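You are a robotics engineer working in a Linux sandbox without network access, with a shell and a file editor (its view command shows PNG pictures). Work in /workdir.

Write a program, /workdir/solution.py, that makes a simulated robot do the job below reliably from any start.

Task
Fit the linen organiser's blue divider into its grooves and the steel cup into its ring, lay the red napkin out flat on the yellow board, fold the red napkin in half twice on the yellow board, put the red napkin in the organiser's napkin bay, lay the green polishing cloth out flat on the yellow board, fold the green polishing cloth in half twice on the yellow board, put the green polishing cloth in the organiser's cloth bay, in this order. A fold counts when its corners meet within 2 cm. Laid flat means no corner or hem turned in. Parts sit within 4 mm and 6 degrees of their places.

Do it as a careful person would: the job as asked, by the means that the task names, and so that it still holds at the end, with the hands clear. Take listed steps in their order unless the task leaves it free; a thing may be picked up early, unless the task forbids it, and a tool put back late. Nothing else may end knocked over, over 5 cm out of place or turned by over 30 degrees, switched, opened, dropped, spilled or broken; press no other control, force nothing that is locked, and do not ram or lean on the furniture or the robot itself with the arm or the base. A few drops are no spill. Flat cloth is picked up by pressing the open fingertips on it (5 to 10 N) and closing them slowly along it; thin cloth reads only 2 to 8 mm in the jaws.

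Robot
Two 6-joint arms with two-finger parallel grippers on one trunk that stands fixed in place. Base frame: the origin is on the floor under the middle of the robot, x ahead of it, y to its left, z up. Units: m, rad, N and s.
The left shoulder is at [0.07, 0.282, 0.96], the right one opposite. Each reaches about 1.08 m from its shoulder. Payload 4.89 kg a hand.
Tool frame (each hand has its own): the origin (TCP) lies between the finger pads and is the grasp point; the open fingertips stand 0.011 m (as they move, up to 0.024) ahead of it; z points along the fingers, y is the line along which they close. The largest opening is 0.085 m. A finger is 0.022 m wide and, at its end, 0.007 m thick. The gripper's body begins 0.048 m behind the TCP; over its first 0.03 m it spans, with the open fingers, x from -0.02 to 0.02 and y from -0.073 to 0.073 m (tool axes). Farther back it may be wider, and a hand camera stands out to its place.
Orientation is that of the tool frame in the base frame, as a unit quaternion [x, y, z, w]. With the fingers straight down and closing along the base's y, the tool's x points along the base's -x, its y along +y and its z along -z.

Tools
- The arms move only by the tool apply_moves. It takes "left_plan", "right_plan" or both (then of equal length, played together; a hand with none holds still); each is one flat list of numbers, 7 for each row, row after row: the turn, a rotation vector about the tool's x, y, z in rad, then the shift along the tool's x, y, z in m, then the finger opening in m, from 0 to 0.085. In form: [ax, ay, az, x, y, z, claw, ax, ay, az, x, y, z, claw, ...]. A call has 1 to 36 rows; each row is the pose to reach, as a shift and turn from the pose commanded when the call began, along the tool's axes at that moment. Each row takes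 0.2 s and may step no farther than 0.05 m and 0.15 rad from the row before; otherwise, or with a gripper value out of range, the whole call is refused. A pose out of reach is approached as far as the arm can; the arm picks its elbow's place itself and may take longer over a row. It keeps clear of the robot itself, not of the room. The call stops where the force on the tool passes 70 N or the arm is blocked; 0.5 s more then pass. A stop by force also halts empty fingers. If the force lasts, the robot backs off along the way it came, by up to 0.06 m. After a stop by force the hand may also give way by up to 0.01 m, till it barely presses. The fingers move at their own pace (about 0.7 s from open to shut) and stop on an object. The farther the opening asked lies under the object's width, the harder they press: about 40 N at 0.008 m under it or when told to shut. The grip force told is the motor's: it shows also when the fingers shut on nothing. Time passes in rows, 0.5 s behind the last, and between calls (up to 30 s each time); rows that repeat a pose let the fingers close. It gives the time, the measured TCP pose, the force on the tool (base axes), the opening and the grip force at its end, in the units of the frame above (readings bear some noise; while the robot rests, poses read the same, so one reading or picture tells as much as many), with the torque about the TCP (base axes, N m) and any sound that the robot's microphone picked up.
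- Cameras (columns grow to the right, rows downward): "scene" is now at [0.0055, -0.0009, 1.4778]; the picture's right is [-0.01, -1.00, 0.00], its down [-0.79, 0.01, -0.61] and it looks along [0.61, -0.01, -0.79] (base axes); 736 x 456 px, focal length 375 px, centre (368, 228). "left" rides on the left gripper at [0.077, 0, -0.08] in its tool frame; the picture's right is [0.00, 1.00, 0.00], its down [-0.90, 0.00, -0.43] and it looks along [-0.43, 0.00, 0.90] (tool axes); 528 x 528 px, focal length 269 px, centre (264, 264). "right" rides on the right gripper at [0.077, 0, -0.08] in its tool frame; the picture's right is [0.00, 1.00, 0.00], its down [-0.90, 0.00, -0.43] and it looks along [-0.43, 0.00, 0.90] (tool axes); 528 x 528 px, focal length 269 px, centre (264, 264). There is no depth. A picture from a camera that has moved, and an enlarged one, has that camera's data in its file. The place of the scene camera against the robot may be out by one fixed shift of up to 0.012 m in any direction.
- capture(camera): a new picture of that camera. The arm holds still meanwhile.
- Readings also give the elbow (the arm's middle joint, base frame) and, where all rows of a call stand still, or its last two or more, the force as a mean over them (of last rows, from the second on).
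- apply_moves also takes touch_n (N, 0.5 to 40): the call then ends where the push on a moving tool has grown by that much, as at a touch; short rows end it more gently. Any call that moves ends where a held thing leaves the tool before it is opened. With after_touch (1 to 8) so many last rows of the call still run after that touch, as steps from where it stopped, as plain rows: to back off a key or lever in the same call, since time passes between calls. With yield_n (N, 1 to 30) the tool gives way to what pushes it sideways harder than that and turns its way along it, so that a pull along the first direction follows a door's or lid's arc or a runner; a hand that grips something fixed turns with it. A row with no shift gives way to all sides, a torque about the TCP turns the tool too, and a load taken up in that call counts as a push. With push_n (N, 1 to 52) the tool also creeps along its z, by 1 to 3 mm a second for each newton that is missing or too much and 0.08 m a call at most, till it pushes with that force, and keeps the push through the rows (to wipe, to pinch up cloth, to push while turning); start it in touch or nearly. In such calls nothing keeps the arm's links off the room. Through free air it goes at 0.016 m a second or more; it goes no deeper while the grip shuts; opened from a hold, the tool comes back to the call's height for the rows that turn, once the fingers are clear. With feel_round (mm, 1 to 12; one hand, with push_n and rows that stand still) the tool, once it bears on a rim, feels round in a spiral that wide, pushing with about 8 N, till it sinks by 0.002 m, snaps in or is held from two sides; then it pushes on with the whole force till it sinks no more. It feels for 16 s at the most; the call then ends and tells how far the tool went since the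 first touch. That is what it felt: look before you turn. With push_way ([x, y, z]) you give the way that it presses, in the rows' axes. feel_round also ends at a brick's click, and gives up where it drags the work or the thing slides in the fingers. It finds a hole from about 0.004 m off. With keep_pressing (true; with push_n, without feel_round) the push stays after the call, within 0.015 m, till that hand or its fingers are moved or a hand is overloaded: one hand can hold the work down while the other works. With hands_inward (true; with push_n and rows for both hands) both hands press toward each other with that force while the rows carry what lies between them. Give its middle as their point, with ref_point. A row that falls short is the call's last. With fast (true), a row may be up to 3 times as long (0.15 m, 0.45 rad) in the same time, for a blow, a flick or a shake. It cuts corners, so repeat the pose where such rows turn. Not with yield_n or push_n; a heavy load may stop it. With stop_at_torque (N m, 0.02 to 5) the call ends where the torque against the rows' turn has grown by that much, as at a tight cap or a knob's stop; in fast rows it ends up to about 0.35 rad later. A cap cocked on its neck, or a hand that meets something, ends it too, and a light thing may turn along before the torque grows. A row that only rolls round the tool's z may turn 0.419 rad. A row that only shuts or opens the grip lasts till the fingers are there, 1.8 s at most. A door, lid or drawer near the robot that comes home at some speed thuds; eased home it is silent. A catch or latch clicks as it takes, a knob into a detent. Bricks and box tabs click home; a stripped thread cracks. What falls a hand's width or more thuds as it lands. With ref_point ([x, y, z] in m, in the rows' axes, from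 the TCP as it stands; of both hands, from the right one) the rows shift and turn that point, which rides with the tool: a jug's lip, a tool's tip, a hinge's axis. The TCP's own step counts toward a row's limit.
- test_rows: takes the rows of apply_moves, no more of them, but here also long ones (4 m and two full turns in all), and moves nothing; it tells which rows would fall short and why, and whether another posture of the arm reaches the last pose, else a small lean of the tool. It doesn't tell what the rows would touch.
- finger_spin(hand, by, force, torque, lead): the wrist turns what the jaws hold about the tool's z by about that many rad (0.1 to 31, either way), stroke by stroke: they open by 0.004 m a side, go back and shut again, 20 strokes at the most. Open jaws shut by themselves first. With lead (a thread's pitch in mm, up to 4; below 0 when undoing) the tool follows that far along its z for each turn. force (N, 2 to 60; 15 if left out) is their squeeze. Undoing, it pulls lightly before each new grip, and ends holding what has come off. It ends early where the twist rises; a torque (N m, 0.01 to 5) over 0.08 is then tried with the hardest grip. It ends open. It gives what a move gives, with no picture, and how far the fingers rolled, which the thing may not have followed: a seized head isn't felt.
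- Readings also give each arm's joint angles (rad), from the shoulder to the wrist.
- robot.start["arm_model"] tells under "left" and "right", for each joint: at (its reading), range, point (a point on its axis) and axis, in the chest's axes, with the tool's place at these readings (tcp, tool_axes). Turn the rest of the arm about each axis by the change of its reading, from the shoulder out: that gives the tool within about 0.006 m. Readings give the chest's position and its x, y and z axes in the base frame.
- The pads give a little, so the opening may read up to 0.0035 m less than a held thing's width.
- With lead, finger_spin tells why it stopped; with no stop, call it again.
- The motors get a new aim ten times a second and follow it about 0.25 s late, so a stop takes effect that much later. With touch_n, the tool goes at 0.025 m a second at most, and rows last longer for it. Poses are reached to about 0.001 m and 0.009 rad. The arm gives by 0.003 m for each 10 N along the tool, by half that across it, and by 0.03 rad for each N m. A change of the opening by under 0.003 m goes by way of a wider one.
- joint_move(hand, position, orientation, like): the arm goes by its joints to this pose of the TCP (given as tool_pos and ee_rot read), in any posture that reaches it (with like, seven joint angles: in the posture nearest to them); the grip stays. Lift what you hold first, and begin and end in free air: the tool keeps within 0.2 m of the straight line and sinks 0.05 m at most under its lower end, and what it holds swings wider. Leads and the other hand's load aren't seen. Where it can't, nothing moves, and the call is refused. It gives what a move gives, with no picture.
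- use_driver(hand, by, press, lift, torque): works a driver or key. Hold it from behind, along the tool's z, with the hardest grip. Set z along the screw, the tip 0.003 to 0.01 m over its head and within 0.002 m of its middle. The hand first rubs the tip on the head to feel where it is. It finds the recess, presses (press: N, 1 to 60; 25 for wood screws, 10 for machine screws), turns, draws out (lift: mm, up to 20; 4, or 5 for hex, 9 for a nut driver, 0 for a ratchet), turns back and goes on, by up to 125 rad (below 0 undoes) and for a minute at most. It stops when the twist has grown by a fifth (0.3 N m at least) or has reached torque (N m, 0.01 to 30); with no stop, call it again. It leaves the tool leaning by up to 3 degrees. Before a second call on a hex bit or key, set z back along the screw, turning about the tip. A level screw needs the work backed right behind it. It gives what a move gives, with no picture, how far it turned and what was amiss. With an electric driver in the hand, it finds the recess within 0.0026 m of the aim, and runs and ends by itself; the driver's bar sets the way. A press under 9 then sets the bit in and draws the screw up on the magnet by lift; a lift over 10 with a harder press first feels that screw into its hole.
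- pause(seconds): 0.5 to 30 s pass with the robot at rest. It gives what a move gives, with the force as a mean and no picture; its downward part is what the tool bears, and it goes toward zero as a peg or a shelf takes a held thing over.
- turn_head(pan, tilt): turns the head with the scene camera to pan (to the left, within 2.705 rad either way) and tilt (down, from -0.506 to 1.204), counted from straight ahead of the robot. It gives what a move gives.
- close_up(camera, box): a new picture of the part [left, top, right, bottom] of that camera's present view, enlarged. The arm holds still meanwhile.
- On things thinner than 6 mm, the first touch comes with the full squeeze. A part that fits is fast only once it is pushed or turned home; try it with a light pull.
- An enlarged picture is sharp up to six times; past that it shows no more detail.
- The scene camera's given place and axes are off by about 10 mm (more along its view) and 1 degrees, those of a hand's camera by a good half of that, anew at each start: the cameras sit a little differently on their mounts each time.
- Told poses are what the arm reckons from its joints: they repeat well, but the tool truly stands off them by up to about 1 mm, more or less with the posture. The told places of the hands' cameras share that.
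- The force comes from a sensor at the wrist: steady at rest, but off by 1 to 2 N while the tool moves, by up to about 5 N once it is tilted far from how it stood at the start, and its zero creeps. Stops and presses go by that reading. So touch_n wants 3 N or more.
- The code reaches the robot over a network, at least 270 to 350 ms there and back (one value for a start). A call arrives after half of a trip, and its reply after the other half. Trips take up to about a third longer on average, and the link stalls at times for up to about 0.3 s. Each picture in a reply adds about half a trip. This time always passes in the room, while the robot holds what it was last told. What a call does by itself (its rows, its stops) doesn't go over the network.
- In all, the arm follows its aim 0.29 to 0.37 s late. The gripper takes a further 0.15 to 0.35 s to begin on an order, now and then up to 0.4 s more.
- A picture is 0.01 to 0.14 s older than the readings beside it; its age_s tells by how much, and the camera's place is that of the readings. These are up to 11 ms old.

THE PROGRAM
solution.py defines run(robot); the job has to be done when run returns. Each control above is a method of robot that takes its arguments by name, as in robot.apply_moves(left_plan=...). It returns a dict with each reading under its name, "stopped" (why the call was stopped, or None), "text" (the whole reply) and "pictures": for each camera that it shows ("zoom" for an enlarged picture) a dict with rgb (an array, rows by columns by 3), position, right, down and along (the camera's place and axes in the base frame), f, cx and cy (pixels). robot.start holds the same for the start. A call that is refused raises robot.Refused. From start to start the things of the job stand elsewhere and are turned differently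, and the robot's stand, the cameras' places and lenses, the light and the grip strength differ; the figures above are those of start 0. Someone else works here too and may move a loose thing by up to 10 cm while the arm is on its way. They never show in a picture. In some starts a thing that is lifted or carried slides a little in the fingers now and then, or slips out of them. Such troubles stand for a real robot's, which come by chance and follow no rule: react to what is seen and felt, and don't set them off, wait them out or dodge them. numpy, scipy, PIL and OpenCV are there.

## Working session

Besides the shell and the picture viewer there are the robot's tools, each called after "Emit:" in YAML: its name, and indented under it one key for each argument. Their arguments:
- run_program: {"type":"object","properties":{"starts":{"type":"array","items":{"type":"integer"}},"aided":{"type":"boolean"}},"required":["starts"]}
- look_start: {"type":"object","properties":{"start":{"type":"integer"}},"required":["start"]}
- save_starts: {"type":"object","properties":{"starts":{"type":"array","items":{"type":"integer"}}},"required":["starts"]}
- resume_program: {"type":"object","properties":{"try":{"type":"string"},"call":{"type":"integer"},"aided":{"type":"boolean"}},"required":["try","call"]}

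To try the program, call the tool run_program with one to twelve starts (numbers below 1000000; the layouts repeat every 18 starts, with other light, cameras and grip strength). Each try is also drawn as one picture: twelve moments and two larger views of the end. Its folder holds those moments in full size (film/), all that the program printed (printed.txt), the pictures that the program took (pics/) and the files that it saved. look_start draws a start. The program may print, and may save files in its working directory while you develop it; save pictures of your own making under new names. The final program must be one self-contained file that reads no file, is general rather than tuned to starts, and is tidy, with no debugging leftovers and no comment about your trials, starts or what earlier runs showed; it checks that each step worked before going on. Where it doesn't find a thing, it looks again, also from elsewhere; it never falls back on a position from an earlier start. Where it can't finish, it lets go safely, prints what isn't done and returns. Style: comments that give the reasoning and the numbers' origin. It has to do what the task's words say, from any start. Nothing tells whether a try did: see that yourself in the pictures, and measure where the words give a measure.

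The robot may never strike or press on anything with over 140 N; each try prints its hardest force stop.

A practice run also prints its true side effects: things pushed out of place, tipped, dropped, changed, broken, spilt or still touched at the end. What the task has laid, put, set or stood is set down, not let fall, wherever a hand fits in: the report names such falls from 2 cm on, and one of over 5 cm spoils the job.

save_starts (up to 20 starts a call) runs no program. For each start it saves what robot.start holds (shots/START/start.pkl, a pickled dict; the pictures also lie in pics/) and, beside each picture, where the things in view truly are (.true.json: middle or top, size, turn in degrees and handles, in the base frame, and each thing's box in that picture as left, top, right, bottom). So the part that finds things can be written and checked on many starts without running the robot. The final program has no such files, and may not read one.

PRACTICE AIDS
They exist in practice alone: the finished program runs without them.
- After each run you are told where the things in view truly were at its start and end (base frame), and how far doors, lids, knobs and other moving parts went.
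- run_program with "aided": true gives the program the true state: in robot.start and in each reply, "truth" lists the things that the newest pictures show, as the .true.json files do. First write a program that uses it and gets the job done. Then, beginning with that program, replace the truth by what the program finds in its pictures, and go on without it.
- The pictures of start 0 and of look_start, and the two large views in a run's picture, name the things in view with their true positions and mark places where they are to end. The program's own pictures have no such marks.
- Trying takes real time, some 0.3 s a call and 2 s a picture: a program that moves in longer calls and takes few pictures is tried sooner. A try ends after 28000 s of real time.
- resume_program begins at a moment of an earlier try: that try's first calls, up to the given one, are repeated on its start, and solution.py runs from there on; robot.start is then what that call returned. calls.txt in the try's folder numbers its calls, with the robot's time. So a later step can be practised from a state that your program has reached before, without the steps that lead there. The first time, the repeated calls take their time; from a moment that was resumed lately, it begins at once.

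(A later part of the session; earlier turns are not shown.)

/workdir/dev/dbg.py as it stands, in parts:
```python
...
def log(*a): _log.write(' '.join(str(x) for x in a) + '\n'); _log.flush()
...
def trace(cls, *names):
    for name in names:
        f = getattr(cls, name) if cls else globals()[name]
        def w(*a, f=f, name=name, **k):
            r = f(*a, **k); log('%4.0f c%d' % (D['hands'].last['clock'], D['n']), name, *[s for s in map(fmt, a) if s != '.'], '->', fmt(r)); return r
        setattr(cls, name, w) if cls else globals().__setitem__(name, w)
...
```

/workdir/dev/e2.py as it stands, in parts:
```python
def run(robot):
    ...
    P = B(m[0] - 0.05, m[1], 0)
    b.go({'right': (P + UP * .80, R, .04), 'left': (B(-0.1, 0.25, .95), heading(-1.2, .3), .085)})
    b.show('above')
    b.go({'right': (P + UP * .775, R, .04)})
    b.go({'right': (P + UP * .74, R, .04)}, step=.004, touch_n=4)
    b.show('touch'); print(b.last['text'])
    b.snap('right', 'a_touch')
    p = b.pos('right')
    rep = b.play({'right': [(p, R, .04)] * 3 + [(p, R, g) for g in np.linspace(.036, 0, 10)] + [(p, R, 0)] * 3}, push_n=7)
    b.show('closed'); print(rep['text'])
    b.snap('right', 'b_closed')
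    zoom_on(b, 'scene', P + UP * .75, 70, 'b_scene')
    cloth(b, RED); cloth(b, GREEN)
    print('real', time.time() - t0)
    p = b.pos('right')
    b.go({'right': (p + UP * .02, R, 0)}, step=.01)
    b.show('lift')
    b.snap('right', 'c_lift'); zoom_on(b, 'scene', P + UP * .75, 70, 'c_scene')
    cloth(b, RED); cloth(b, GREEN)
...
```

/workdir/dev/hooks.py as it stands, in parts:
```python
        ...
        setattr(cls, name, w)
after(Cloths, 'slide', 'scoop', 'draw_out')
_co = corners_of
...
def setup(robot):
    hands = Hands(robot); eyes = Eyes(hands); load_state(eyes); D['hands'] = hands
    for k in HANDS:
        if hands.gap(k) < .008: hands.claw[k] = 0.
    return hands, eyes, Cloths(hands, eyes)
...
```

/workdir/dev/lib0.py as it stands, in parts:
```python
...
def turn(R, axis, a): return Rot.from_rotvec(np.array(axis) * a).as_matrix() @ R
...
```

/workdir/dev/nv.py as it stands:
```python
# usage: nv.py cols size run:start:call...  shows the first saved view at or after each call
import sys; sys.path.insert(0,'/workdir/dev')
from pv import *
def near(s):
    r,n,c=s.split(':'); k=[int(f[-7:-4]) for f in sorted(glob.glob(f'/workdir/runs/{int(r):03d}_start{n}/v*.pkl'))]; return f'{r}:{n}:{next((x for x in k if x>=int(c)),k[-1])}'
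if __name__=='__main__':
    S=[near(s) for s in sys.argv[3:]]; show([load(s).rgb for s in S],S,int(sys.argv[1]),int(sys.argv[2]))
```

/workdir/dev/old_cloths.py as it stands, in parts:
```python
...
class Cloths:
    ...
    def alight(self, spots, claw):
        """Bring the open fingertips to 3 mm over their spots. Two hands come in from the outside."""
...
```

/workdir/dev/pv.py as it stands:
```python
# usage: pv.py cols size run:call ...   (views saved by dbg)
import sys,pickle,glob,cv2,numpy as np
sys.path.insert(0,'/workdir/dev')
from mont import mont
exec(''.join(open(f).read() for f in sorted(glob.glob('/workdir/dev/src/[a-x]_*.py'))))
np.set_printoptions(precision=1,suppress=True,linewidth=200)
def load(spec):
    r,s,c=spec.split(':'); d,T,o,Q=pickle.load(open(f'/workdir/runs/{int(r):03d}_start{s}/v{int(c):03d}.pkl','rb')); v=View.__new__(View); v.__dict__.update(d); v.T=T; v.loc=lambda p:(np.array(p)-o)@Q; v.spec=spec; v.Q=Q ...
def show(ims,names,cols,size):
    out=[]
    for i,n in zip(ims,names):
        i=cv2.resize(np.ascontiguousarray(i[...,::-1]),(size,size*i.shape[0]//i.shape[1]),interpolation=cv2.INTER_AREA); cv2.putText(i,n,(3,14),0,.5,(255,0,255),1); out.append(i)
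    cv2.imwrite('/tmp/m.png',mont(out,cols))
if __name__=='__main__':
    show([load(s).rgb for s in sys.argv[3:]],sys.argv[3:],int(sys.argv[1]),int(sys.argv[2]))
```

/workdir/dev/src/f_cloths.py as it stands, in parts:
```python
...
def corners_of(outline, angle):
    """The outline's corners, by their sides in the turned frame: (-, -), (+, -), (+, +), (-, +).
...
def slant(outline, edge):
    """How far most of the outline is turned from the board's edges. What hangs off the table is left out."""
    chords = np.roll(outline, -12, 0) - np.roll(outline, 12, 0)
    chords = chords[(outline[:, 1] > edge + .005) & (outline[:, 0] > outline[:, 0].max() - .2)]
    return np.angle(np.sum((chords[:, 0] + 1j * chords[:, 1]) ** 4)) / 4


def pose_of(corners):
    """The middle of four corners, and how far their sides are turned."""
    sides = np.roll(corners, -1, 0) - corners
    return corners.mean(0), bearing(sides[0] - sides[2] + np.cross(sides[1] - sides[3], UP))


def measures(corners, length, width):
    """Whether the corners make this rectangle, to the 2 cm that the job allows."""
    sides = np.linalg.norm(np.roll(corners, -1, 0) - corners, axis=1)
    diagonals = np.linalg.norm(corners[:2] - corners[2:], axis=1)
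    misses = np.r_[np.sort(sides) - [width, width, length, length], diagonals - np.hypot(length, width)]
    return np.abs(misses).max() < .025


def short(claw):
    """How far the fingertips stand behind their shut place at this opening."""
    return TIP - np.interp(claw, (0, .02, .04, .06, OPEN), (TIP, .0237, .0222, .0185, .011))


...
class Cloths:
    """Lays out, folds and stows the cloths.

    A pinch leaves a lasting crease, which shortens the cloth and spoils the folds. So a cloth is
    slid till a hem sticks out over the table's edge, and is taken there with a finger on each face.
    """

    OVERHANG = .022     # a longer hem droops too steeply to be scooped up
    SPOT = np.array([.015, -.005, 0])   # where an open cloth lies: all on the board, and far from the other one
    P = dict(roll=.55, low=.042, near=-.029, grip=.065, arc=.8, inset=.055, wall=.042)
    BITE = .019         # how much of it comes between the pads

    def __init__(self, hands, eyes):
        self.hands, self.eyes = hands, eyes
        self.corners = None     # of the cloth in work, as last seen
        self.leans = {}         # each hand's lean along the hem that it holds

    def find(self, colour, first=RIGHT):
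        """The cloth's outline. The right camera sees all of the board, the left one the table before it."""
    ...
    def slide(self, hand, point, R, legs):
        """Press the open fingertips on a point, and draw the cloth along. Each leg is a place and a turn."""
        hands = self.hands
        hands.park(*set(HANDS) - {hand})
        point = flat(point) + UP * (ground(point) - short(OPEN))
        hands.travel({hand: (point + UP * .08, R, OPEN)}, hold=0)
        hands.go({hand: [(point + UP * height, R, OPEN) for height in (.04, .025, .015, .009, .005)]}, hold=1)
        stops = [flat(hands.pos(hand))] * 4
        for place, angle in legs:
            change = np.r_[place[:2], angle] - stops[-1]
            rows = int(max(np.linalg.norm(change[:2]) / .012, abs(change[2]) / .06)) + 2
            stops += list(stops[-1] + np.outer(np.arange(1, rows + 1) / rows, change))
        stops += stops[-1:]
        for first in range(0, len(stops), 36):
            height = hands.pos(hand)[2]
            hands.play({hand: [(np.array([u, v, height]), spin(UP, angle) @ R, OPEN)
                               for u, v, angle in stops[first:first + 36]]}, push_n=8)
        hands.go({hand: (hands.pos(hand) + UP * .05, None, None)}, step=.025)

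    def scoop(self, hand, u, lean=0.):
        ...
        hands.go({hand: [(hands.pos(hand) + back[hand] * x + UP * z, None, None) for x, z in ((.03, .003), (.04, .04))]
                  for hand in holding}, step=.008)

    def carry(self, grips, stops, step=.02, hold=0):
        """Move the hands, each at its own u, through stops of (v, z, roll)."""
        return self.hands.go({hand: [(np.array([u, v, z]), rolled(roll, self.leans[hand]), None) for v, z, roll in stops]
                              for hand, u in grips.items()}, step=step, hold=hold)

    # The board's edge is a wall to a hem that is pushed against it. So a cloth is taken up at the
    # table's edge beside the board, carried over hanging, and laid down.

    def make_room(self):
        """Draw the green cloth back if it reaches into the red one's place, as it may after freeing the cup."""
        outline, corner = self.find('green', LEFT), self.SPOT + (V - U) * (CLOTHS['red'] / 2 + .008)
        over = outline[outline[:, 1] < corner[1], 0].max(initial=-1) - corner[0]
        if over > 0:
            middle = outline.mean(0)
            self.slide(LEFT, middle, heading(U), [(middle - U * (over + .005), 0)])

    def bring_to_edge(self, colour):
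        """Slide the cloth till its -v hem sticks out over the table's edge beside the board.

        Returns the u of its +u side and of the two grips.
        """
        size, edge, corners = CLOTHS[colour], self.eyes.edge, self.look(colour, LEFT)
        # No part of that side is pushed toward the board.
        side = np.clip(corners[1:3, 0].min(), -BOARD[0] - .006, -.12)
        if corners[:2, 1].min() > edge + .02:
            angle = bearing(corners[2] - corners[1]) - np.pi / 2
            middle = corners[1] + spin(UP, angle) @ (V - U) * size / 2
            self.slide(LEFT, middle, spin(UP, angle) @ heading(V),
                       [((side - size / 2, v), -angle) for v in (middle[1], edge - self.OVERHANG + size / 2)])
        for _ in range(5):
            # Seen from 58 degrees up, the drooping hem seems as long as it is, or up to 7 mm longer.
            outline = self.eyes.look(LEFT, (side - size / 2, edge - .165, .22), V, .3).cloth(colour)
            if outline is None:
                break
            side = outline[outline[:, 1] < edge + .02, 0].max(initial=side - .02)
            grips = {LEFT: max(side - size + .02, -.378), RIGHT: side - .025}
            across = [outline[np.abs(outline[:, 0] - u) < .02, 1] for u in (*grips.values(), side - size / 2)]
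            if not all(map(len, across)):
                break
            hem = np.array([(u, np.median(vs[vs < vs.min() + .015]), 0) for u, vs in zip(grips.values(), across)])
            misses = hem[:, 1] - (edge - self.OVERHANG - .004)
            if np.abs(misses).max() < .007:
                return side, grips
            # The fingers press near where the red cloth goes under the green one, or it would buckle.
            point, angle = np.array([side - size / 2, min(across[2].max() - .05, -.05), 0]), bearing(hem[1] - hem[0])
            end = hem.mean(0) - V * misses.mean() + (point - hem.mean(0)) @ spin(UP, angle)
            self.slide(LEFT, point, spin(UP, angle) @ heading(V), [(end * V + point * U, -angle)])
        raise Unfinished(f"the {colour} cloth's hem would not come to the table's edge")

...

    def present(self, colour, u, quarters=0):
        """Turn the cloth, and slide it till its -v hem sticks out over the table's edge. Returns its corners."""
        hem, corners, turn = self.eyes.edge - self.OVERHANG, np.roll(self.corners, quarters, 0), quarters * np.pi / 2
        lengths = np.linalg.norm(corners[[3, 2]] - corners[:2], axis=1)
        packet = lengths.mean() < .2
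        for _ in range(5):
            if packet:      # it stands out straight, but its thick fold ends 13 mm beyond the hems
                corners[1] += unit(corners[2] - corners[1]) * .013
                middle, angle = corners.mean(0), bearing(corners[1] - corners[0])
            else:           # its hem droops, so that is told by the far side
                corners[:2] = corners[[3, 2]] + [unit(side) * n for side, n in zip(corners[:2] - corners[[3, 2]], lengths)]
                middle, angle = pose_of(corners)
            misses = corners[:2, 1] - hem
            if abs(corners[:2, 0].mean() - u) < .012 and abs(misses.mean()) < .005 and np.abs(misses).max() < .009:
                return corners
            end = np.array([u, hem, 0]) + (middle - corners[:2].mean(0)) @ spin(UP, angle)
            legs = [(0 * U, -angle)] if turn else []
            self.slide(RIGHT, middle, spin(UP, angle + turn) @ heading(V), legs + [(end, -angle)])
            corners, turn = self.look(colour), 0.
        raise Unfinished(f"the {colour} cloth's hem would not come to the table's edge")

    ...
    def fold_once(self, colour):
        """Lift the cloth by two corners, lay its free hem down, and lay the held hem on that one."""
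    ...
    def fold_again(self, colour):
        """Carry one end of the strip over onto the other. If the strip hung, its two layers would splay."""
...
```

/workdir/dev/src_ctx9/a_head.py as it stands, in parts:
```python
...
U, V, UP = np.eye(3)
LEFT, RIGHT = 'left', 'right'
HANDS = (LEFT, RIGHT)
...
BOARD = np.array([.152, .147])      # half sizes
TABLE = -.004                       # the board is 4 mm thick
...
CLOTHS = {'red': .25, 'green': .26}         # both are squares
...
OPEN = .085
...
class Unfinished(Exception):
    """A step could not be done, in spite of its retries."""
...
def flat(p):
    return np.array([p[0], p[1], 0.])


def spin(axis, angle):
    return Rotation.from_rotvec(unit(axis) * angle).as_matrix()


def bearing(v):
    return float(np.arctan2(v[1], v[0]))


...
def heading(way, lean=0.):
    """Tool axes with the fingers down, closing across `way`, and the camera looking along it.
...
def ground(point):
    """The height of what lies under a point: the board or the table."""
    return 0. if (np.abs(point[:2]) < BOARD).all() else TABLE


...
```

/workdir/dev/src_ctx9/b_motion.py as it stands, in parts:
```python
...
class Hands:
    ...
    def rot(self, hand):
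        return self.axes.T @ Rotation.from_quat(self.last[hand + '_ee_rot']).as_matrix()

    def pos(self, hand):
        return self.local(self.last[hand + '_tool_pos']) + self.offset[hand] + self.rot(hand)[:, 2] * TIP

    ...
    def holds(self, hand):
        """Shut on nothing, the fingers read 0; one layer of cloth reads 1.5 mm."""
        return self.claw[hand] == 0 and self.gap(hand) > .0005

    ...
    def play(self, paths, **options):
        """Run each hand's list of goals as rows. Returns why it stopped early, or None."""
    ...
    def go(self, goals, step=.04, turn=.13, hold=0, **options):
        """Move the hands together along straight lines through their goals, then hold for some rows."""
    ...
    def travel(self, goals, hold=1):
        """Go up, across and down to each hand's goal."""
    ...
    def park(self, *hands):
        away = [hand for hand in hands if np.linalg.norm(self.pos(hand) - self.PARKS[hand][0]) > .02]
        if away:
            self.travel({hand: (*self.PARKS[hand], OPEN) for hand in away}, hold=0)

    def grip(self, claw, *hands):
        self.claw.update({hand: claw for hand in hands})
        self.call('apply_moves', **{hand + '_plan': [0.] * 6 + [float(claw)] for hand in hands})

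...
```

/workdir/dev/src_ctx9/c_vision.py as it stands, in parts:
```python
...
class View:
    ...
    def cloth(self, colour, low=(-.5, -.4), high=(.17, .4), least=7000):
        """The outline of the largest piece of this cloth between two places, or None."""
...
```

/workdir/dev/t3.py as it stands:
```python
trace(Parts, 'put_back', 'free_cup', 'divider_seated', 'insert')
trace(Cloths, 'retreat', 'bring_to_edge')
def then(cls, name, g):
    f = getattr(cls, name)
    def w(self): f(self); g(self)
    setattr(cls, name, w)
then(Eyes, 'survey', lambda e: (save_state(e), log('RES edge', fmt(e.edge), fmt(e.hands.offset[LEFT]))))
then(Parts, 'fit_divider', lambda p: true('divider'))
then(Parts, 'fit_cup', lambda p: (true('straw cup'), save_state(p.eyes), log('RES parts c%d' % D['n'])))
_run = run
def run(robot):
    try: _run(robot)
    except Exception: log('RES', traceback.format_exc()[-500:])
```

```bash
cd /workdir; sed -n 1,140p dev/old_cloths.py; cat dev/x11.py | head -60
```

```text
# ---------------------------------------------------------------- the cloths

def corners_of(outline):
    """The outline's corners, by their (u, v) sides: (-, -), (+, -), (+, +), (-, +)."""
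    turn = spin(UP, wrap(rectangle(outline)[1], np.pi / 2))
    return np.array([outline[(outline @ turn @ way).argmax()] for way in (-U - V, U - V, U + V, V - U)])


def short(claw):
    """How far the fingertips stand behind their shut place at this opening."""
    return TIP - np.interp(claw, (0, .02, .04, .06, OPEN), (TIP, .0237, .0222, .0185, .011))


def standing(point, R, claw):
    """The pose that stands the lowest edges of the fingertips on a point."""
    return point + R[:, 2] * short(claw) + UP * .009 * abs(R[2, 0])


class Cloths:
    """Lays out, folds and stows the cloths. A spot is a hand's (point on the cloth, axes)."""

    PINCH, HOLD = 7, 5      # N: to gather the cloth up, and to slide or spread it

    def __init__(self, hands, eyes):
        self.hands, self.eyes = hands, eyes

    def find(self, colour, first=RIGHT):
        """The cloth's outline. The right camera sees all of the board, the left one the table before it."""
        stations = {RIGHT: ((0, -.08, .34), V), LEFT: ((-.30, .03, .33), U)}
        for hand in sorted(HANDS, key=lambda hand: hand != first):
            self.hands.park(*set(HANDS) - {hand})
            outline = self.eyes.look(hand, *stations[hand]).cloth(colour)
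            if outline is not None:
                return outline
        raise Unfinished(f'the {colour} cloth was not found')

    def alight(self, spots, claw):
        """Bring the open fingertips to 3 mm over their spots. Two hands come in from the outside."""
        middle = np.mean([point for point, _ in spots.values()], 0)
        self.hands.park(*set(HANDS) - set(spots))
        poses = {hand: (standing(point, R, claw), R) for hand, (point, R) in spots.items()}
        self.hands.travel({hand: (point + UP * .08 + np.clip(spots[hand][0] - middle, -.04, .04) * 1.5, R, claw)
                           for hand, (point, R) in poses.items()}, hold=0)
        self.hands.go({hand: [(point + UP * height, R, claw) for height in (.035, .02, .01, .003)]
                       for hand, (point, R) in poses.items()}, hold=1)

    def pushing(self, hands):
        """Straight down for one hand; two hands each push along their own fingers."""
        return {'push_way': self.hands.down(*hands)} if len(hands) == 1 else {}

    def sweep(self, pressing, first, last, force, still=0 * U):
        """Press the fingertips on the cloth and move them along it, 4 mm a row.

        With `still`, the hand moves so that the finger on that side stays where it is.
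        """
        claws = np.r_[[first] * 3, np.linspace(first, last, int(abs(last - first) / .004) + 1), [last] * 3]
        paths = {}
        for hand in pressing:
            point, R = self.hands.pos(hand), self.hands.rot(hand)
            # The fingers are a row late. A row without any shift would wait for them, hence the 0.4 mm.
            paths[hand] = [(point + R[:, 2] * (short(late) - short(first)) + still * (first - late) / 2
                            + R[:, 0] * .0004 * (row % 2), R, claw)
                           for row, (late, claw) in enumerate(zip(np.r_[first, claws], claws))]
        self.hands.play(paths, push_n=force, **self.pushing(pressing))

    def pinch(self, spots, claw, force=PINCH):
        """Gather up a ridge at each spot. True if each hand holds one; else they are smoothed out again."""
        hands = self.hands
        self.alight(spots, claw)
        self.sweep(spots, claw, 0, force)
        hands.grip(0, *spots)
        if all(hands.gap(hand) > .0008 for hand in spots):
            return True
        self.sweep(spots, 0, claw, self.PINCH)
        self.rise(*spots)
        return False

    def rise(self, *raised):
        self.hands.go({hand: (self.hands.pos(hand) + UP * .05, None, None) for hand in raised}, step=.025)

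    def slide(self, moves):
        """Keep pressing, and draw the cloth along. Each hand's move is (its end place, its turn)."""
        hands, paths = self.hands, {}
        rows = max(max(np.linalg.norm(flat(end - hands.pos(hand))) / .012, abs(angle) / .05)
                   for hand, (end, angle) in moves.items())
        for hand, (end, angle) in moves.items():
            start, R = hands.pos(hand), hands.rot(hand)
            paths[hand] = [(start + flat(end - start) * part, spin(UP, angle * part) @ R, hands.claw[hand])
                           for part in np.r_[[0] * 3, np.linspace(0, 1, int(rows) + 3), 1]]
        hands.play(paths, push_n=self.HOLD)
        self.rise(*moves)

    def lift_hem(self, points):
        """Take the leading hem over the board's edge, where it would jam, by a ridge right behind it."""
        hands, claw, roll = self.hands, .05, .6
        lean = .25 if len(points) == 2 and points[1][1] - points[0][1] < .14 else 0
        spots = {hand: (point - U * claw / 2, heading(way, lean))
                 for hand, way, point in zip((RIGHT, LEFT), (V, -V), points)}
        if not self.pinch(spots, claw):
            return
        starts = {hand: (hands.pos(hand), hands.rot(hand)) for hand in spots}
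        ahead = -BOARD[0] + .035 - min(point[0] for point, _ in starts.values())
        # The hem hangs out under the fingertips; rolled forward, they lay it down ahead of them.
        hands.go({hand: [(point + U * x + UP * z, spin(-V, roll * part) @ R, None) for x, z, part in
                         ((0, .02, .5), (ahead + .006, .022, 1), (ahead, .009, 1), (ahead, .006, 0))]
                  for hand, (point, R) in starts.items()}, step=.01)
        self.sweep(spots, 0, claw, self.PINCH, -U)
        self.rise(*spots)

    def hem_behind_edge(self, outline):
        """One or two places for the forward finger, at the ends of the stretch of hem that isn't on the board."""
        points, contour = [], np.float32(outline[:, :2])
        for v in np.arange(-BOARD[1] + .012, BOARD[1] - .01, .005):
            near = outline[np.abs(outline[:, 1] - v) < .002]
            if len(near) and near[:, 0].max() < -BOARD[0] + .016:
                u = min(near[:, 0].max() - .011, -BOARD[0] - .015)
                if all(cv2.pointPolygonTest(contour, (u - back, v), True) > .018 for back in (.02, .055)):
                    points.append(np.array([u, v, TABLE]))
        if len(points) > 15:
            return [points[0], points[-1]]
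        return points[len(points) // 2:][:1] if len(points) > 2 else []

    def stretch(self, corners, size):
        """Draw the two hems apart that lie too near each other."""
        sides = np.linalg.norm(np.roll(corners, -1, 0) - corners, axis=1)
        first = int(sides.argmin()) % 2
        way = unit(corners[first + 1] - corners[first] + corners[first + 2] - corners[first - 1])
        spots, moves = {}, {}
        for hem in (corners[[first, first - 1]], corners[[first + 1, first + 2]]):
            out = way * np.sign(way @ (hem.mean(0) - corners.mean(0)))
            hand = LEFT if out @ (V - U) > 0 else RIGHT
            angle = wrap(bearing(way) + np.pi / 2 - bearing(hem[1] - hem[0]), np.pi)
            spots[hand] = hem.mean(0) - out * .02, spin(UP, -angle) @ heading(-out)
            moves[hand] = corners.mean(0) + out * (size / 2 - .018), angle
        self.alight(spots, OPEN)
        self.slide(moves)

    def lay_out(self, colour):
        """Draw the cloth to the middle of the board by its leading hem. Returns its corners.

EDGE = -.177
def rolled(cam, way, a): return spin(np.cross(-UP, way), a) @ heading(cam)
def take_hem(hands, eyes, h, u, cam, roll=1.0, claw=.06):
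    R = rolled(cam, V, roll); d = R[:, 2]; n = np.cross(U, d)
    def at(v, z, g): return np.array([u, EDGE + v, TABLE + z]) + d * short(g) + n * g / 2, R, g
    hands.travel({h: at(-.028, -.028, claw)}, hold=0)
    hands.go({h: [at(-.004, -.028, claw)]}, step=.01, hold=1)
    hands.go({h: [at(-.004, 0, claw)] + [at(-.003, .001, g) for g in np.linspace(claw, 0, 7)[1:]]}, step=.008, hold=1)
    hands.grip(0, h); eyes.snap(h); tc('shut')
def run(robot):
    hands, eyes, cl = setup(robot, 'green')
    try:
        high, far, yaw = map(float, next_variant().split(','))
        eyes.snap(LEFT); c = cs(); tc('start')
        ang = np.pi / 2 - bearing(c[2] - c[1]); T = spin(UP, ang); p = c[1] + T.T @ np.array([-.11, .05, 0]); p[2] = TABLE
        cl.alight({LEFT: (p, T.T @ heading(-V))}, .07)
        cl.slide({LEFT: (np.array([-.172 - .11, EDGE - .02 + .05, 0]), ang)}); eyes.snap(LEFT); tc('slid')
        hands.travel({RIGHT: (np.array([0, -.04, .26]), heading(-U), OPEN)}, hold=0)
        u = cs()[1][0] - .02
        take_hem(hands, eyes, LEFT, u, U)
        def to(stops, step=.01, hold=0):
            hands.go({LEFT: [(np.array([x, v, z]), spin(UP, y) @ rolled(U, V, roll), None) for x, v, z, roll, y in stops]}, step=step, hold=hold)
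        to([(u, -.175, .02, .9, 0), (u + .01, -.177 + high * .5, high, .7, 0)]); eyes.snap(RIGHT); tc('up')
        to([(u + far * .6, -.177 + high * .5, high, .7, yaw * .6)]); eyes.snap(RIGHT); tc('over')
        to([(u + far, -.13, .016, .9, yaw)]); eyes.snap(RIGHT); tc('down')
        hands.grip(.012, LEFT)
        w = spin(UP, yaw) @ V; p = hands.pos(LEFT); hands.go({LEFT: [(p - w * .03 + UP * .003, None, None), (p - w * .04 + UP * .05, None, None)]}, step=.008)
        eyes.snap(RIGHT); tc('free')
        c = cs(); ang = np.pi / 2 - bearing(c[2] - c[1]); T = spin(UP, ang); p = c[1] + T.T @ np.array([-.03, .06, 0]); p[2] = 0
        cl.alight({RIGHT: (p, T.T @ heading(U))}, .06)
        s = hands.pos(RIGHT); R = hands.rot(RIGHT); mid = np.array([.05, -.04, s[2]]); end = np.array([.10, -.07, s[2]])
        hands.play({RIGHT: [(s + (mid - s) * k, R, .06) for k in np.r_[[0] * 3, np.linspace(0, 1, 15)]] + [(mid + (end - mid) * k, spin(UP, ang * k) @ R, .06) for k in np.linspace(0, 1, 14)]}, push_n=5)
        cl.rise(RIGHT); cl.find('green'); tc('END'); sides('end')
    except Exception: log(traceback.format_exc()[-400:])
```

```bash
cd /workdir && python3 - <<'E'
p='dev/src/f_cloths.py'; s=open(p).read()
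a=s.index("    # The board's edge is a wall"); b=s.index('    def present(self')
new='''    def make_room(self):
        """Draw the green cloth back if it reaches into the red one's place, as it may after freeing the cup."""
        outline, corner = self.find('green', LEFT), self.SPOT + (V - U) * (CLOTHS['red'] / 2 + .008)
        over = outline[outline[:, 1] < corner[1], 0].max(initial=-1) - corner[0]
        if over > 0:
            middle = outline.mean(0)
            self.slide(LEFT, middle, heading(U), [(middle - U * (over + .005), 0)])

    def sweep(self, hand, first, last):
        """Press the fingertips on the cloth, and open or close them along it by 4 mm a row."""
        point, R = self.hands.pos(hand), self.hands.rot(hand)
        claws = np.r_[[first] * 3, np.linspace(first, last, int(abs(last - first) / .004) + 1), [last] * 3]
        # The fingers are a row late. A row without any shift would wait for them, hence the 0.4 mm.
        self.hands.play({hand: [(point - UP * (short(late) - short(first)) + U * .0004 * (row % 2), R, claw)
                                for row, (late, claw) in enumerate(zip(np.r_[first, claws], claws))]}, push_n=7)

    def hop(self, point):
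        """Lift the leading hem over the board's edge, which is a wall to it, by a dart in its middle."""
        hands, claw, P = self.hands, self.P['claw'], self.P
        self.alight(LEFT, point, heading(U), claw)
        self.sweep(LEFT, claw, 0)
        hands.grip(0, LEFT)
        if hands.holds(LEFT):
            end = np.array([-BOARD[0] + P['far'], point[1], 0])
            hands.go({LEFT: [(place + UP * z, None, None) for place, z in
                             ((point, P['high']), (end - U * .02, P['high']), (end, .012), (end, .004))]}, step=.01, hold=1)
        self.sweep(LEFT, 0, claw + .01)
        self.rise(LEFT)

    def lay_out(self, colour):
        """Bring the open cloth to the middle of the board by stages, with a look after each.

        It is always pulled by its leading hem. Pushed or turned while a hem hangs off the table, it would buckle.
        """
        size, step, hand = CLOTHS[colour], -BOARD[0], LEFT
        if colour == 'red':
            self.make_room()
        for _ in range(9):
            outline = self.find(colour, hand)
            corners = self.corners = corners_of(outline, slant(outline, self.eyes.edge))
            angle = bearing(corners[2] - corners[1]) - np.pi / 2
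            middle, hand = corners.mean(0), LEFT
            hem = outline[((outline - corners[1]) @ spin(UP, angle) @ U > -.014) & (np.abs(outline[:, 1]) < BOARD[1])]
            v = middle[1] if colour == 'green' else -.082       # the red cloth's ends are hidden
            lead = outline[np.abs(outline[:, 1] - v) < .02, 0].max()
            if middle[0] > step + .05:
                middle, angle = pose_of(corners)
                if (np.abs(corners[:, :2]) < BOARD - .003).all() and abs(angle) < .1:
                    if measures(corners, size, size) and cv2.contourArea(np.float32(outline[:, :2])) > .88 * size ** 2:
                        return
                    break
                self.slide(RIGHT, middle, spin(UP, angle) @ heading(V), [(self.SPOT, -angle)])
                hand = RIGHT
            elif v > .05:
                point, back = corners[:2].mean(0) + V * .035, max(corners[1:3, 0].max() - step + .004, 0)
                self.slide(LEFT, point, heading(V), [(point - U * back, 0), (point - U * back - V * v, 0)])
            elif hem[:, 0].min() > step + .003 and lead > step + .04:
                point = np.array([max(lead - .03, step + .015), v, 0])
                self.slide(RIGHT, point, heading(U), [(point + U * (self.SPOT[0] + size / 2 - lead), 0)])
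                hand = RIGHT
            elif hem[:, 0].min() > step + .003:
                self.slide(LEFT, np.array([step - .07, v, 0]), heading(U), [(np.array([step - .016, v]), 0)])
            else:
                self.hop(np.array([min(lead - .016, step - .016), v, TABLE]))
        raise Unfinished(f'the {colour} cloth would not lie flat on the board')

'''
s=s[:a]+new+s[b:]
old=s[s.index('    def slide(self'):s.index('        stops = [flat(hands.pos(hand))] * 4')]
s=s.replace(old,'''    def alight(self, hand, point, R, claw):
        """Bring the open fingertips to 5 mm over a point of the cloth."""
        hands = self.hands
        hands.park(*set(HANDS) - {hand})
        point = flat(point) + UP * (ground(point) - short(claw))
        hands.travel({hand: (point + UP * .08, R, claw)}, hold=0)
        hands.go({hand: [(point + UP * height, R, claw) for height in (.04, .025, .015, .009, .005)]}, hold=1)

    def rise(self, hand):
        self.hands.go({hand: (self.hands.pos(hand) + UP * .05, None, None)}, step=.025)

    def slide(self, hand, point, R, legs):
        """Press the open fingertips on a point, and draw the cloth along. Each leg is a place and a turn."""
        hands = self.hands
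        self.alight(hand, point, R, OPEN)
''')
s=s.replace("""push_n=8)
        hands.go({hand: (hands.pos(hand) + UP * .05, None, None)}, step=.025)
""","""push_n=7)
        self.rise(hand)
""")
s=s.replace("inset=.055, wall=.042)","inset=.055, wall=.042, claw=.05, high=.05, far=.06)")
open(p,'w').write(s)
E
sed -i "s/trace(Cloths, 'retreat', 'bring_to_edge')/trace(Cloths, 'retreat', 'hop')/" dev/t3.py
sed -i "s/after(Cloths, 'slide', 'scoop', 'draw_out')/after(Cloths, 'slide', 'scoop', 'draw_out', 'sweep')/" dev/hooks.py
cat > dev/x20.py <<'E'
trace(Cloths, 'hop')
def run(robot):
    hands, eyes, cl = setup(robot)
    try:
        hands.park(*HANDS)
        cl.lay_out('red'); cl.fold_once('red'); cl.fold_again('red')
    except Exception: log('RES', traceback.format_exc()[-400:])
E
dev/mk.sh dbg.py hooks.py x20.py
```

```text
ok
```

Emit:
run_program:
  starts: [180,196,188,193,187,179]
  aided: true

```text
start 180: the program ran to its end; ended at 208 s after 78 calls; force stops 0; side effects: none; picture: runs/070_start180/film.png
truly, at the start (base frame, m): divider middle [0.856, 0.049, 0.773], turned -47.0 degrees; straw cup middle [0.77, 0.16, 0.775], turned 129.0 degrees; red napkin middle [0.476, 0.061, 0.739], its own corners [[0.304, 0.094, 0.717], [0.448, -0.091, 0.698], [0.644, 0.02, 0.747], [0.512, 0.231, 0.741]], 100% lying open; yellow board top [0.721, -0.081, 0.744], turned -45.0 degrees; organiser's napkin bay top [0.87, -0.3, 0.745], turned -45.0 degrees; green polishing cloth middle [0.612, 0.219, 0.739], its own corners [[0.43, 0.203, 0.715], [0.611, 0.035, 0.745], [0.792, 0.225, 0.741], [0.616, 0.388, 0.709]], 100% lying open; organiser's cloth bay top [0.993, -0.177, 0.745], turned -45.0 degrees; measure leaflet middle [0.956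, 0.459, 0.873], turned 45.0 degrees
truly, at the end (base frame, m): divider middle [0.856, 0.049, 0.773], turned -47.0 degrees; straw cup middle [0.77, 0.16, 0.775], turned 129.0 degrees; red napkin middle [0.668, -0.035, 0.75], its own corners [[0.662, 0.044, 0.746], [0.668, 0.05, 0.746], [0.666, 0.05, 0.749], [0.663, 0.042, 0.745]], 28% lying open; yellow board top [0.721, -0.081, 0.744], turned -45.0 degrees; organiser's napkin bay top [0.87, -0.3, 0.745], turned -45.0 degrees; green polishing cloth middle [0.612, 0.219, 0.738], its own corners [[0.43, 0.202, 0.715], [0.611, 0.035, 0.741], [0.792, 0.225, 0.741], [0.616, 0.388, 0.709]], 100% lying open; organiser's cloth bay top [0.993, -0.177, 0.745], turned -45.0 degrees; divider rest middle [0.856, 0.049, 0.75], turned -47.0 degrees; linen organiser middle [0.91, -0.217, 0.757], turned -45.0 degrees; valve spring middle [1.004, 0.099, 0.763], turned 135.0 degrees

start 196: the program ran to its end; ended at 125 s after 57 calls; force stops 0; side effects: none; picture: runs/070_start196/film.png
truly, at the start (base frame, m): divider middle [0.761, 0.025, 0.773], turned -43.0 degrees; straw cup middle [0.657, 0.113, 0.775], turned 131.0 degrees; red napkin middle [0.361, 0.035, 0.739], its own corners [[0.179, 0.032, 0.733], [0.358, -0.141, 0.731], [0.534, 0.035, 0.741], [0.358, 0.208, 0.73]], 100% lying open; yellow board top [0.615, -0.116, 0.744], turned -45.0 degrees; organiser's napkin bay top [0.764, -0.335, 0.745], turned -45.0 degrees; green polishing cloth middle [0.511, 0.171, 0.741], its own corners [[0.32, 0.162, 0.739], [0.511, -0.013, 0.747], [0.692, 0.177, 0.741], [0.503, 0.351, 0.73]], 100% lying open; organiser's cloth bay top [0.887, -0.212, 0.745], turned -45.0 degrees; linen organiser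 middle [0.804, -0.253, 0.757], turned -45.0 degrees; divider rest middle [0.761, 0.025, 0.75], turned -43.0 degrees
truly, at the end (base frame, m): divider middle [0.761, 0.025, 0.773], turned -43.0 degrees; straw cup middle [0.657, 0.113, 0.775], turned 131.0 degrees; red napkin middle [0.637, -0.139, 0.745], its own corners [[0.456, -0.153, 0.745], [0.629, -0.213, 0.745], [0.806, -0.138, 0.745], [0.625, 0.033, 0.745]], 97% lying open; yellow board top [0.615, -0.116, 0.744], turned -45.0 degrees; organiser's napkin bay top [0.764, -0.335, 0.745], turned -45.0 degrees; green polishing cloth middle [0.511, 0.17, 0.741], its own corners [[0.321, 0.16, 0.737], [0.513, -0.014, 0.747], [0.692, 0.177, 0.741], [0.501, 0.351, 0.731]], 100% lying open; organiser's cloth bay top [0.887, -0.212, 0.745], turned -45.0 degrees; divider rest middle [0.761, 0.025, 0.75], turned -43.0 degrees; linen organiser middle [0.804, -0.253, 0.757], turned -45.0 degrees; valve spring middle [0.898, 0.064, 0.763], turned 135.0 degrees

start 188: the program ran to its end; ended at 202 s after 72 calls; force stops 0; side effects: none; picture: runs/070_start188/film.png
truly, at the start (base frame, m): divider middle [0.911, 0.092, 0.773], turned -51.0 degrees; straw cup middle [0.788, 0.189, 0.775], turned 136.0 degrees; red napkin middle [0.517, 0.116, 0.74], its own corners [[0.341, 0.119, 0.717], [0.5, -0.06, 0.739], [0.69, 0.106, 0.741], [0.527, 0.288, 0.729]], 100% lying open; yellow board top [0.757, -0.045, 0.744], turned -45.0 degrees; organiser's napkin bay top [0.905, -0.264, 0.745], turned -45.0 degrees; green polishing cloth middle [0.656, 0.266, 0.739], its own corners [[0.473, 0.259, 0.716], [0.647, 0.082, 0.742], [0.837, 0.263, 0.741], [0.666, 0.436, 0.71]], 100% lying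 open; organiser's cloth bay top [1.028, -0.141, 0.745], turned -45.0 degrees
truly, at the end (base frame, m): divider middle [0.911, 0.092, 0.773], turned -51.0 degrees; straw cup middle [0.788, 0.189, 0.775], turned 136.0 degrees; red napkin middle [0.704, 0.0, 0.75], its own corners [[0.702, 0.08, 0.746], [0.703, 0.084, 0.747], [0.698, 0.083, 0.755], [0.701, 0.078, 0.745]], 29% lying open; yellow board top [0.757, -0.045, 0.744], turned -45.0 degrees; organiser's napkin bay top [0.905, -0.264, 0.745], turned -45.0 degrees; green polishing cloth middle [0.657, 0.266, 0.738], its own corners [[0.479, 0.252, 0.709], [0.648, 0.082, 0.741], [0.837, 0.263, 0.741], [0.666, 0.436, 0.71]], 100% lying open; organiser's cloth bay top [1.028, -0.141, 0.745], turned -45.0 degrees; divider rest middle [0.911, 0.092, 0.75], turned -51.0 degrees; linen organiser middle [0.946, -0.182, 0.757], turned -45.0 degrees; valve spring middle [1.039, 0.134, 0.763], turned 135.0 degrees

start 193: the program ran to its end; ended at 141 s after 61 calls; force stops 0; side effects: none; picture: runs/070_start193/film.png
truly, at the start (base frame, m): divider middle [0.826, 0.169, 0.773], turned -39.0 degrees; straw cup middle [0.732, 0.253, 0.775], turned 137.0 degrees; red napkin middle [0.433, 0.167, 0.739], its own corners [[0.251, 0.179, 0.734], [0.425, 0.002, 0.71], [0.605, 0.154, 0.746], [0.443, 0.341, 0.738]], 100% lying open; yellow board top [0.686, 0.025, 0.744], turned -45.0 degrees; organiser's napkin bay top [0.834, -0.194, 0.745], turned -45.0 degrees; green polishing cloth middle [0.593, 0.34, 0.739], its own corners [[0.408, 0.34, 0.721], [0.581, 0.156, 0.742], [0.774, 0.335, 0.741], [0.595, 0.504, 0.705]], 100% lying open; organiser's cloth bay top [0.957, -0.071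, 0.745], turned -45.0 degrees; linen organiser middle [0.875, -0.111, 0.757], turned -45.0 degrees
truly, at the end (base frame, m): divider middle [0.826, 0.169, 0.773], turned -39.0 degrees; straw cup middle [0.732, 0.253, 0.775], turned 137.0 degrees; red napkin middle [0.704, 0.002, 0.746], its own corners [[0.523, -0.011, 0.745], [0.671, -0.119, 0.745], [0.876, 0.0, 0.745], [0.696, 0.173, 0.745]], 97% lying open; yellow board top [0.686, 0.025, 0.744], turned -45.0 degrees; organiser's napkin bay top [0.834, -0.194, 0.745], turned -45.0 degrees; green polishing cloth middle [0.594, 0.34, 0.739], its own corners [[0.414, 0.333, 0.711], [0.581, 0.157, 0.741], [0.774, 0.335, 0.741], [0.595, 0.505, 0.706]], 100% lying open; organiser's cloth bay top [0.957, -0.071, 0.745], turned -45.0 degrees; divider rest middle [0.826, 0.169, 0.75], turned -39.0 degrees; linen organiser middle [0.875, -0.111, 0.757], turned -45.0 degrees; valve spring middle [0.969, 0.205, 0.763], turned 135.0 degrees; chamber seal middle [1.029, 0.145, 0.761], turned 135.0 degrees; drying board middle [1.029, 0.202, 0.756], turned 45.0 degrees; plunger middle [1.025, 0.262, 0.777], turned 135.0 degrees; chamber seal middle [1.085, 0.202, 0.761], turned 135.0 degrees

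start 187: the program ran to its end; ended at 214 s after 78 calls; force stops 0; side effects: none; picture: runs/070_start187/film.png
truly, at the start (base frame, m): divider middle [0.829, -0.052, 0.773], turned -42.0 degrees; straw cup middle [0.739, 0.035, 0.775], turned 137.0 degrees; red napkin middle [0.437, -0.04, 0.739], its own corners [[0.266, -0.015, 0.711], [0.409, -0.199, 0.705], [0.606, -0.074, 0.749], [0.467, 0.133, 0.741]], 100% lying open; yellow board top [0.686, -0.187, 0.744], turned -45.0 degrees; organiser's napkin bay top [0.834, -0.406, 0.745], turned -45.0 degrees; green polishing cloth middle [0.591, 0.119, 0.74], its own corners [[0.413, 0.13, 0.707], [0.561, -0.063, 0.742], [0.771, 0.095, 0.741], [0.61, 0.292, 0.717]], 100% lying open; organiser's cloth bay top [0.957, -0.283, 0.745], turned -45.0 degrees
truly, at the end (base frame, m): divider middle [0.829, -0.052, 0.773], turned -42.0 degrees; straw cup middle [0.739, 0.035, 0.775], turned 137.0 degrees; red napkin middle [0.63, -0.139, 0.749], its own corners [[0.626, -0.059, 0.746], [0.627, -0.055, 0.747], [0.624, -0.055, 0.749], [0.627, -0.061, 0.745]], 28% lying open; yellow board top [0.686, -0.187, 0.744], turned -45.0 degrees; organiser's napkin bay top [0.834, -0.406, 0.745], turned -45.0 degrees; green polishing cloth middle [0.591, 0.119, 0.739], its own corners [[0.413, 0.13, 0.708], [0.561, -0.063, 0.741], [0.771, 0.095, 0.741], [0.61, 0.292, 0.717]], 100% lying open; organiser's cloth bay top [0.957, -0.283, 0.745], turned -45.0 degrees; divider rest middle [0.829, -0.052, 0.75], turned -42.0 degrees; linen organiser middle [0.875, -0.324, 0.757], turned -45.0 degrees; valve spring middle [0.969, -0.007, 0.763], turned 135.0 degrees

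start 179: the program ran to its end; ended at 154 s after 61 calls; force stops 0; side effects: none; picture: runs/070_start179/film.png
truly, at the start (base frame, m): divider middle [0.798, 0.194, 0.773], turned -47.0 degrees; straw cup middle [0.711, 0.286, 0.775], turned 142.0 degrees; red napkin middle [0.392, 0.211, 0.739], its own corners [[0.22, 0.205, 0.712], [0.387, 0.042, 0.718], [0.565, 0.206, 0.741], [0.395, 0.385, 0.732]], 100% lying open; yellow board top [0.651, 0.061, 0.744], turned -45.0 degrees; organiser's napkin bay top [0.799, -0.158, 0.745], turned -45.0 degrees; green polishing cloth middle [0.551, 0.351, 0.741], its own corners [[0.361, 0.326, 0.742], [0.567, 0.167, 0.747], [0.73, 0.373, 0.741], [0.532, 0.524, 0.717]], 100% lying open; organiser's cloth bay top [0.922, -0.035, 0.745], turned -45.0 degrees; divider rest middle [0.798, 0.194, 0.75], turned -47.0 degrees; linen organiser middle [0.84, -0.076, 0.757], turned -45.0 degrees; measure leaflet middle [0.885, 0.6, 0.873], turned 45.0 degrees; valve spring middle [0.933, 0.24, 0.763], turned 135.0 degrees
truly, at the end (base frame, m): divider middle [0.798, 0.194, 0.773], turned -47.0 degrees; straw cup middle [0.711, 0.286, 0.775], turned 142.0 degrees; red napkin middle [0.676, 0.036, 0.746], its own corners [[0.651, -0.142, 0.745], [0.701, 0.034, 0.745], [0.698, 0.111, 0.745], [0.514, 0.069, 0.745]], 87% lying open; yellow board top [0.651, 0.061, 0.744], turned -45.0 degrees; organiser's napkin bay top [0.799, -0.158, 0.745], turned -45.0 degrees; green polishing cloth middle [0.551, 0.35, 0.741], its own corners [[0.362, 0.324, 0.741], [0.568, 0.167, 0.749], [0.73, 0.373, 0.741], [0.53, 0.524, 0.718]], 100% lying open; organiser's cloth bay top [0.922, -0.035, 0.745], turned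 -45.0 degrees; divider rest middle [0.798, 0.194, 0.75], turned -47.0 degrees; linen organiser middle [0.84, -0.076, 0.757], turned -45.0 degrees; valve spring middle [0.933, 0.24, 0.763], turned 135.0 degrees; chamber seal middle [0.993, 0.18, 0.761], turned 135.0 degrees; drying board middle [0.993, 0.237, 0.756], turned 45.0 degrees; plunger middle [0.99, 0.297, 0.777], turned 135.0 degrees; chamber seal middle [1.05, 0.237, 0.761], turned 135.0 degrees
```

```bash
cd /workdir && for s in 180 196 188 193 187 179; do echo == $s; grep -v 'seen\|^  File\|^    [a-z ]*[~^]\|scoop\|draw_out' runs/070_start$s/log.txt | cut -c1-130 | awk '/RES red flat/{f=1} !f || /RES/' | head -12; done; python3 dev/nv.py 3 400 70:196:15 70:193:15 70:179:15 70:180:15 70:188:15 70:196:22
```

```text
== 180
  c8 sweep -404,-183,-6 -155,-200,-18 -121,-18,14 -352,63,-3 top 18 l 2.4
  c11 sweep -341,-180,-3 -98,-197,-53 -58,11,1 -302,28,-3 top 12
  36 c12 hop [-168.0,-82.0,-4.0] -> None
  c19 slide -139,-196,-24 108,-191,-56 143,9,2 -103,41,1 top 5
  c25 slide -117,-146,1 130,-154,1 144,93,2 -104,104,1 top 6
  c31 slide -110,-134,1 138,-129,1 140,116,3 -109,116,1 top 7
RES red flat c33 245 348 top 7
RES red f1 c59 1 2 -1,-1 -1,0 top 16
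RES red f2 c78 9 0,-4 0,5 -2,3 2,-4 top 30
== 196
  c8 sweep -396,-205,-10 -149,-169,-3 -153,26,-2 -401,47,-6 top 18 l 2.2
  c11 sweep -320,-200,-14 -154,-129,1 -93,30,1 -336,-7,-3 top 27
  32 c12 hop [-176.0,-82.0,-4.0] -> None
  c19 slide -104,-197,-42 57,-135,1 124,42,1 -124,27,1 top 10
  c25 slide -89,-150,1 75,-74,1 148,110,1 -102,98,1 top 10
  c31 slide -92,-136,1 75,-63,1 153,116,1 -96,114,1 top 10
  c37 slide -88,-137,1 78,-59,1 152,118,1 -97,113,1 top 10
  c43 slide -87,-137,1 78,-58,1 152,120,1 -98,114,1 top 10
  c49 slide -87,-138,1 78,-58,1 151,120,1 -98,114,1 top 11
  c55 slide -87,-138,1 78,-58,1 151,120,1 -98,113,1 top 11
RES red flat c57 183 246 top 11
RES le "solution.py", line 1287, in run
== 188
  c8 sweep -410,-180,-10 -161,-172,-3 -153,40,4 -393,72,-5 top 12 l 1.9
  c11 sweep -321,-197,-5 -71,-181,-4 -102,55,7 -340,11,-3 top 27
  43 c12 hop [-176.0,-82.0,-4.0] -> None
  c19 slide -107,-202,-28 139,-179,-4 113,56,9 -130,37,1 top 11
  c25 slide -111,-139,1 137,-133,1 134,109,9 -111,109,1 top 9
RES red flat c27 242 346 top 9
RES red f1 c53 1 2 1,1 1,2 top 16
RES red f2 c72 12 2,0 -1,3 -3,-1 2,-2 top 36
== 193
  c8 sweep -396,-203,-16 -146,-190,-5 -135,-2,10 -377,45,-3 top 11 l 2.8
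  c11 sweep -305,-195,-53 -158,-178,-3 -75,23,2 -316,17,-3 top 17
  37 c12 hop [-168.0,-82.0,-4.0] -> None
  c19 slide -99,-195,-64 50,-180,-4 128,25,1 -121,7,1 top 16
  c25 slide -110,-167,-1 76,-150,1 145,79,1 -104,85,1 top 20
  c31 slide -92,-142,1 89,-116,1 152,113,1 -97,109,1 top 20
  c37 slide -90,-142,1 91,-114,1 152,115,1 -97,109,1 top 21
  c43 slide -90,-142,1 91,-114,1 152,115,1 -97,109,1 top 21
  c49 slide -89,-141,1 91,-114,1 152,116,1 -97,110,1 top 21
  c55 slide -89,-141,1 91,-114,1 152,116,1 -97,111,1 top 21
  c61 slide -90,-142,1 91,-114,1 152,116,1 -97,111,1 top 21
RES red flat c61 183 293 top 21
== 187
  c8 sweep -417,-174,-21 -174,-204,-13 -126,-14,5 -360,71,-3 top 10 l 8.8
  c11 sweep -349,-198,-14 -101,-196,-41 -73,19,2 -311,49,-3 top 9
  38 c12 hop [-168.0,-82.0,-4.0] -> None
  c19 slide -133,-197,-19 115,-191,-49 148,15,2 -101,47,1 top 4
  c25 slide -114,-146,1 135,-150,1 146,94,2 -103,106,1 top 4
  c31 slide -108,-134,1 139,-128,1 141,116,2 -108,118,1 top 4
RES red flat c33 244 349 top 4
RES red f1 c59 2 3 0,-1 -3,1 top 15
RES red f2 c78 8 1,-1 -1,2 -3,0 3,-2 top 30
== 179
  c8 sweep -408,-203,-12 -160,-187,-4 -154,24,-2 -401,49,-10 top 12 l 2.0
  c11 sweep -316,-192,-62 -153,-140,-3 -150,-55,1 -336,7,-4 top 19
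  37 c12 hop [-178.0,-82.0,-4.0] -> None
  c19 slide -97,-189,-68 31,-110,1 65,-52,1 -121,4,1 top 20
  c25 slide -38,-190,-5 34,-17,1 46,44,1 -148,36,1 top 19
  c31 slide -92,-148,1 44,-23,1 78,12,1 -81,103,1 top 19
  c37 slide 27,-139,1 65,40,1 78,90,1 -109,72,1 top 19
  c43 slide -50,-137,1 48,18,1 74,87,1 -121,103,1 top 21
  c49 slide 105,-161,1 72,19,1 32,88,1 -105,-45,1 top 21
  c55 slide 147,-113,1 31,28,1 -33,71,1 -103,-108,1 top 21
  c61 slide 144,-143,1 55,17,1 -2,69,1 -102,-90,1 top 21
RES red flat c61 77 190 top 21
```

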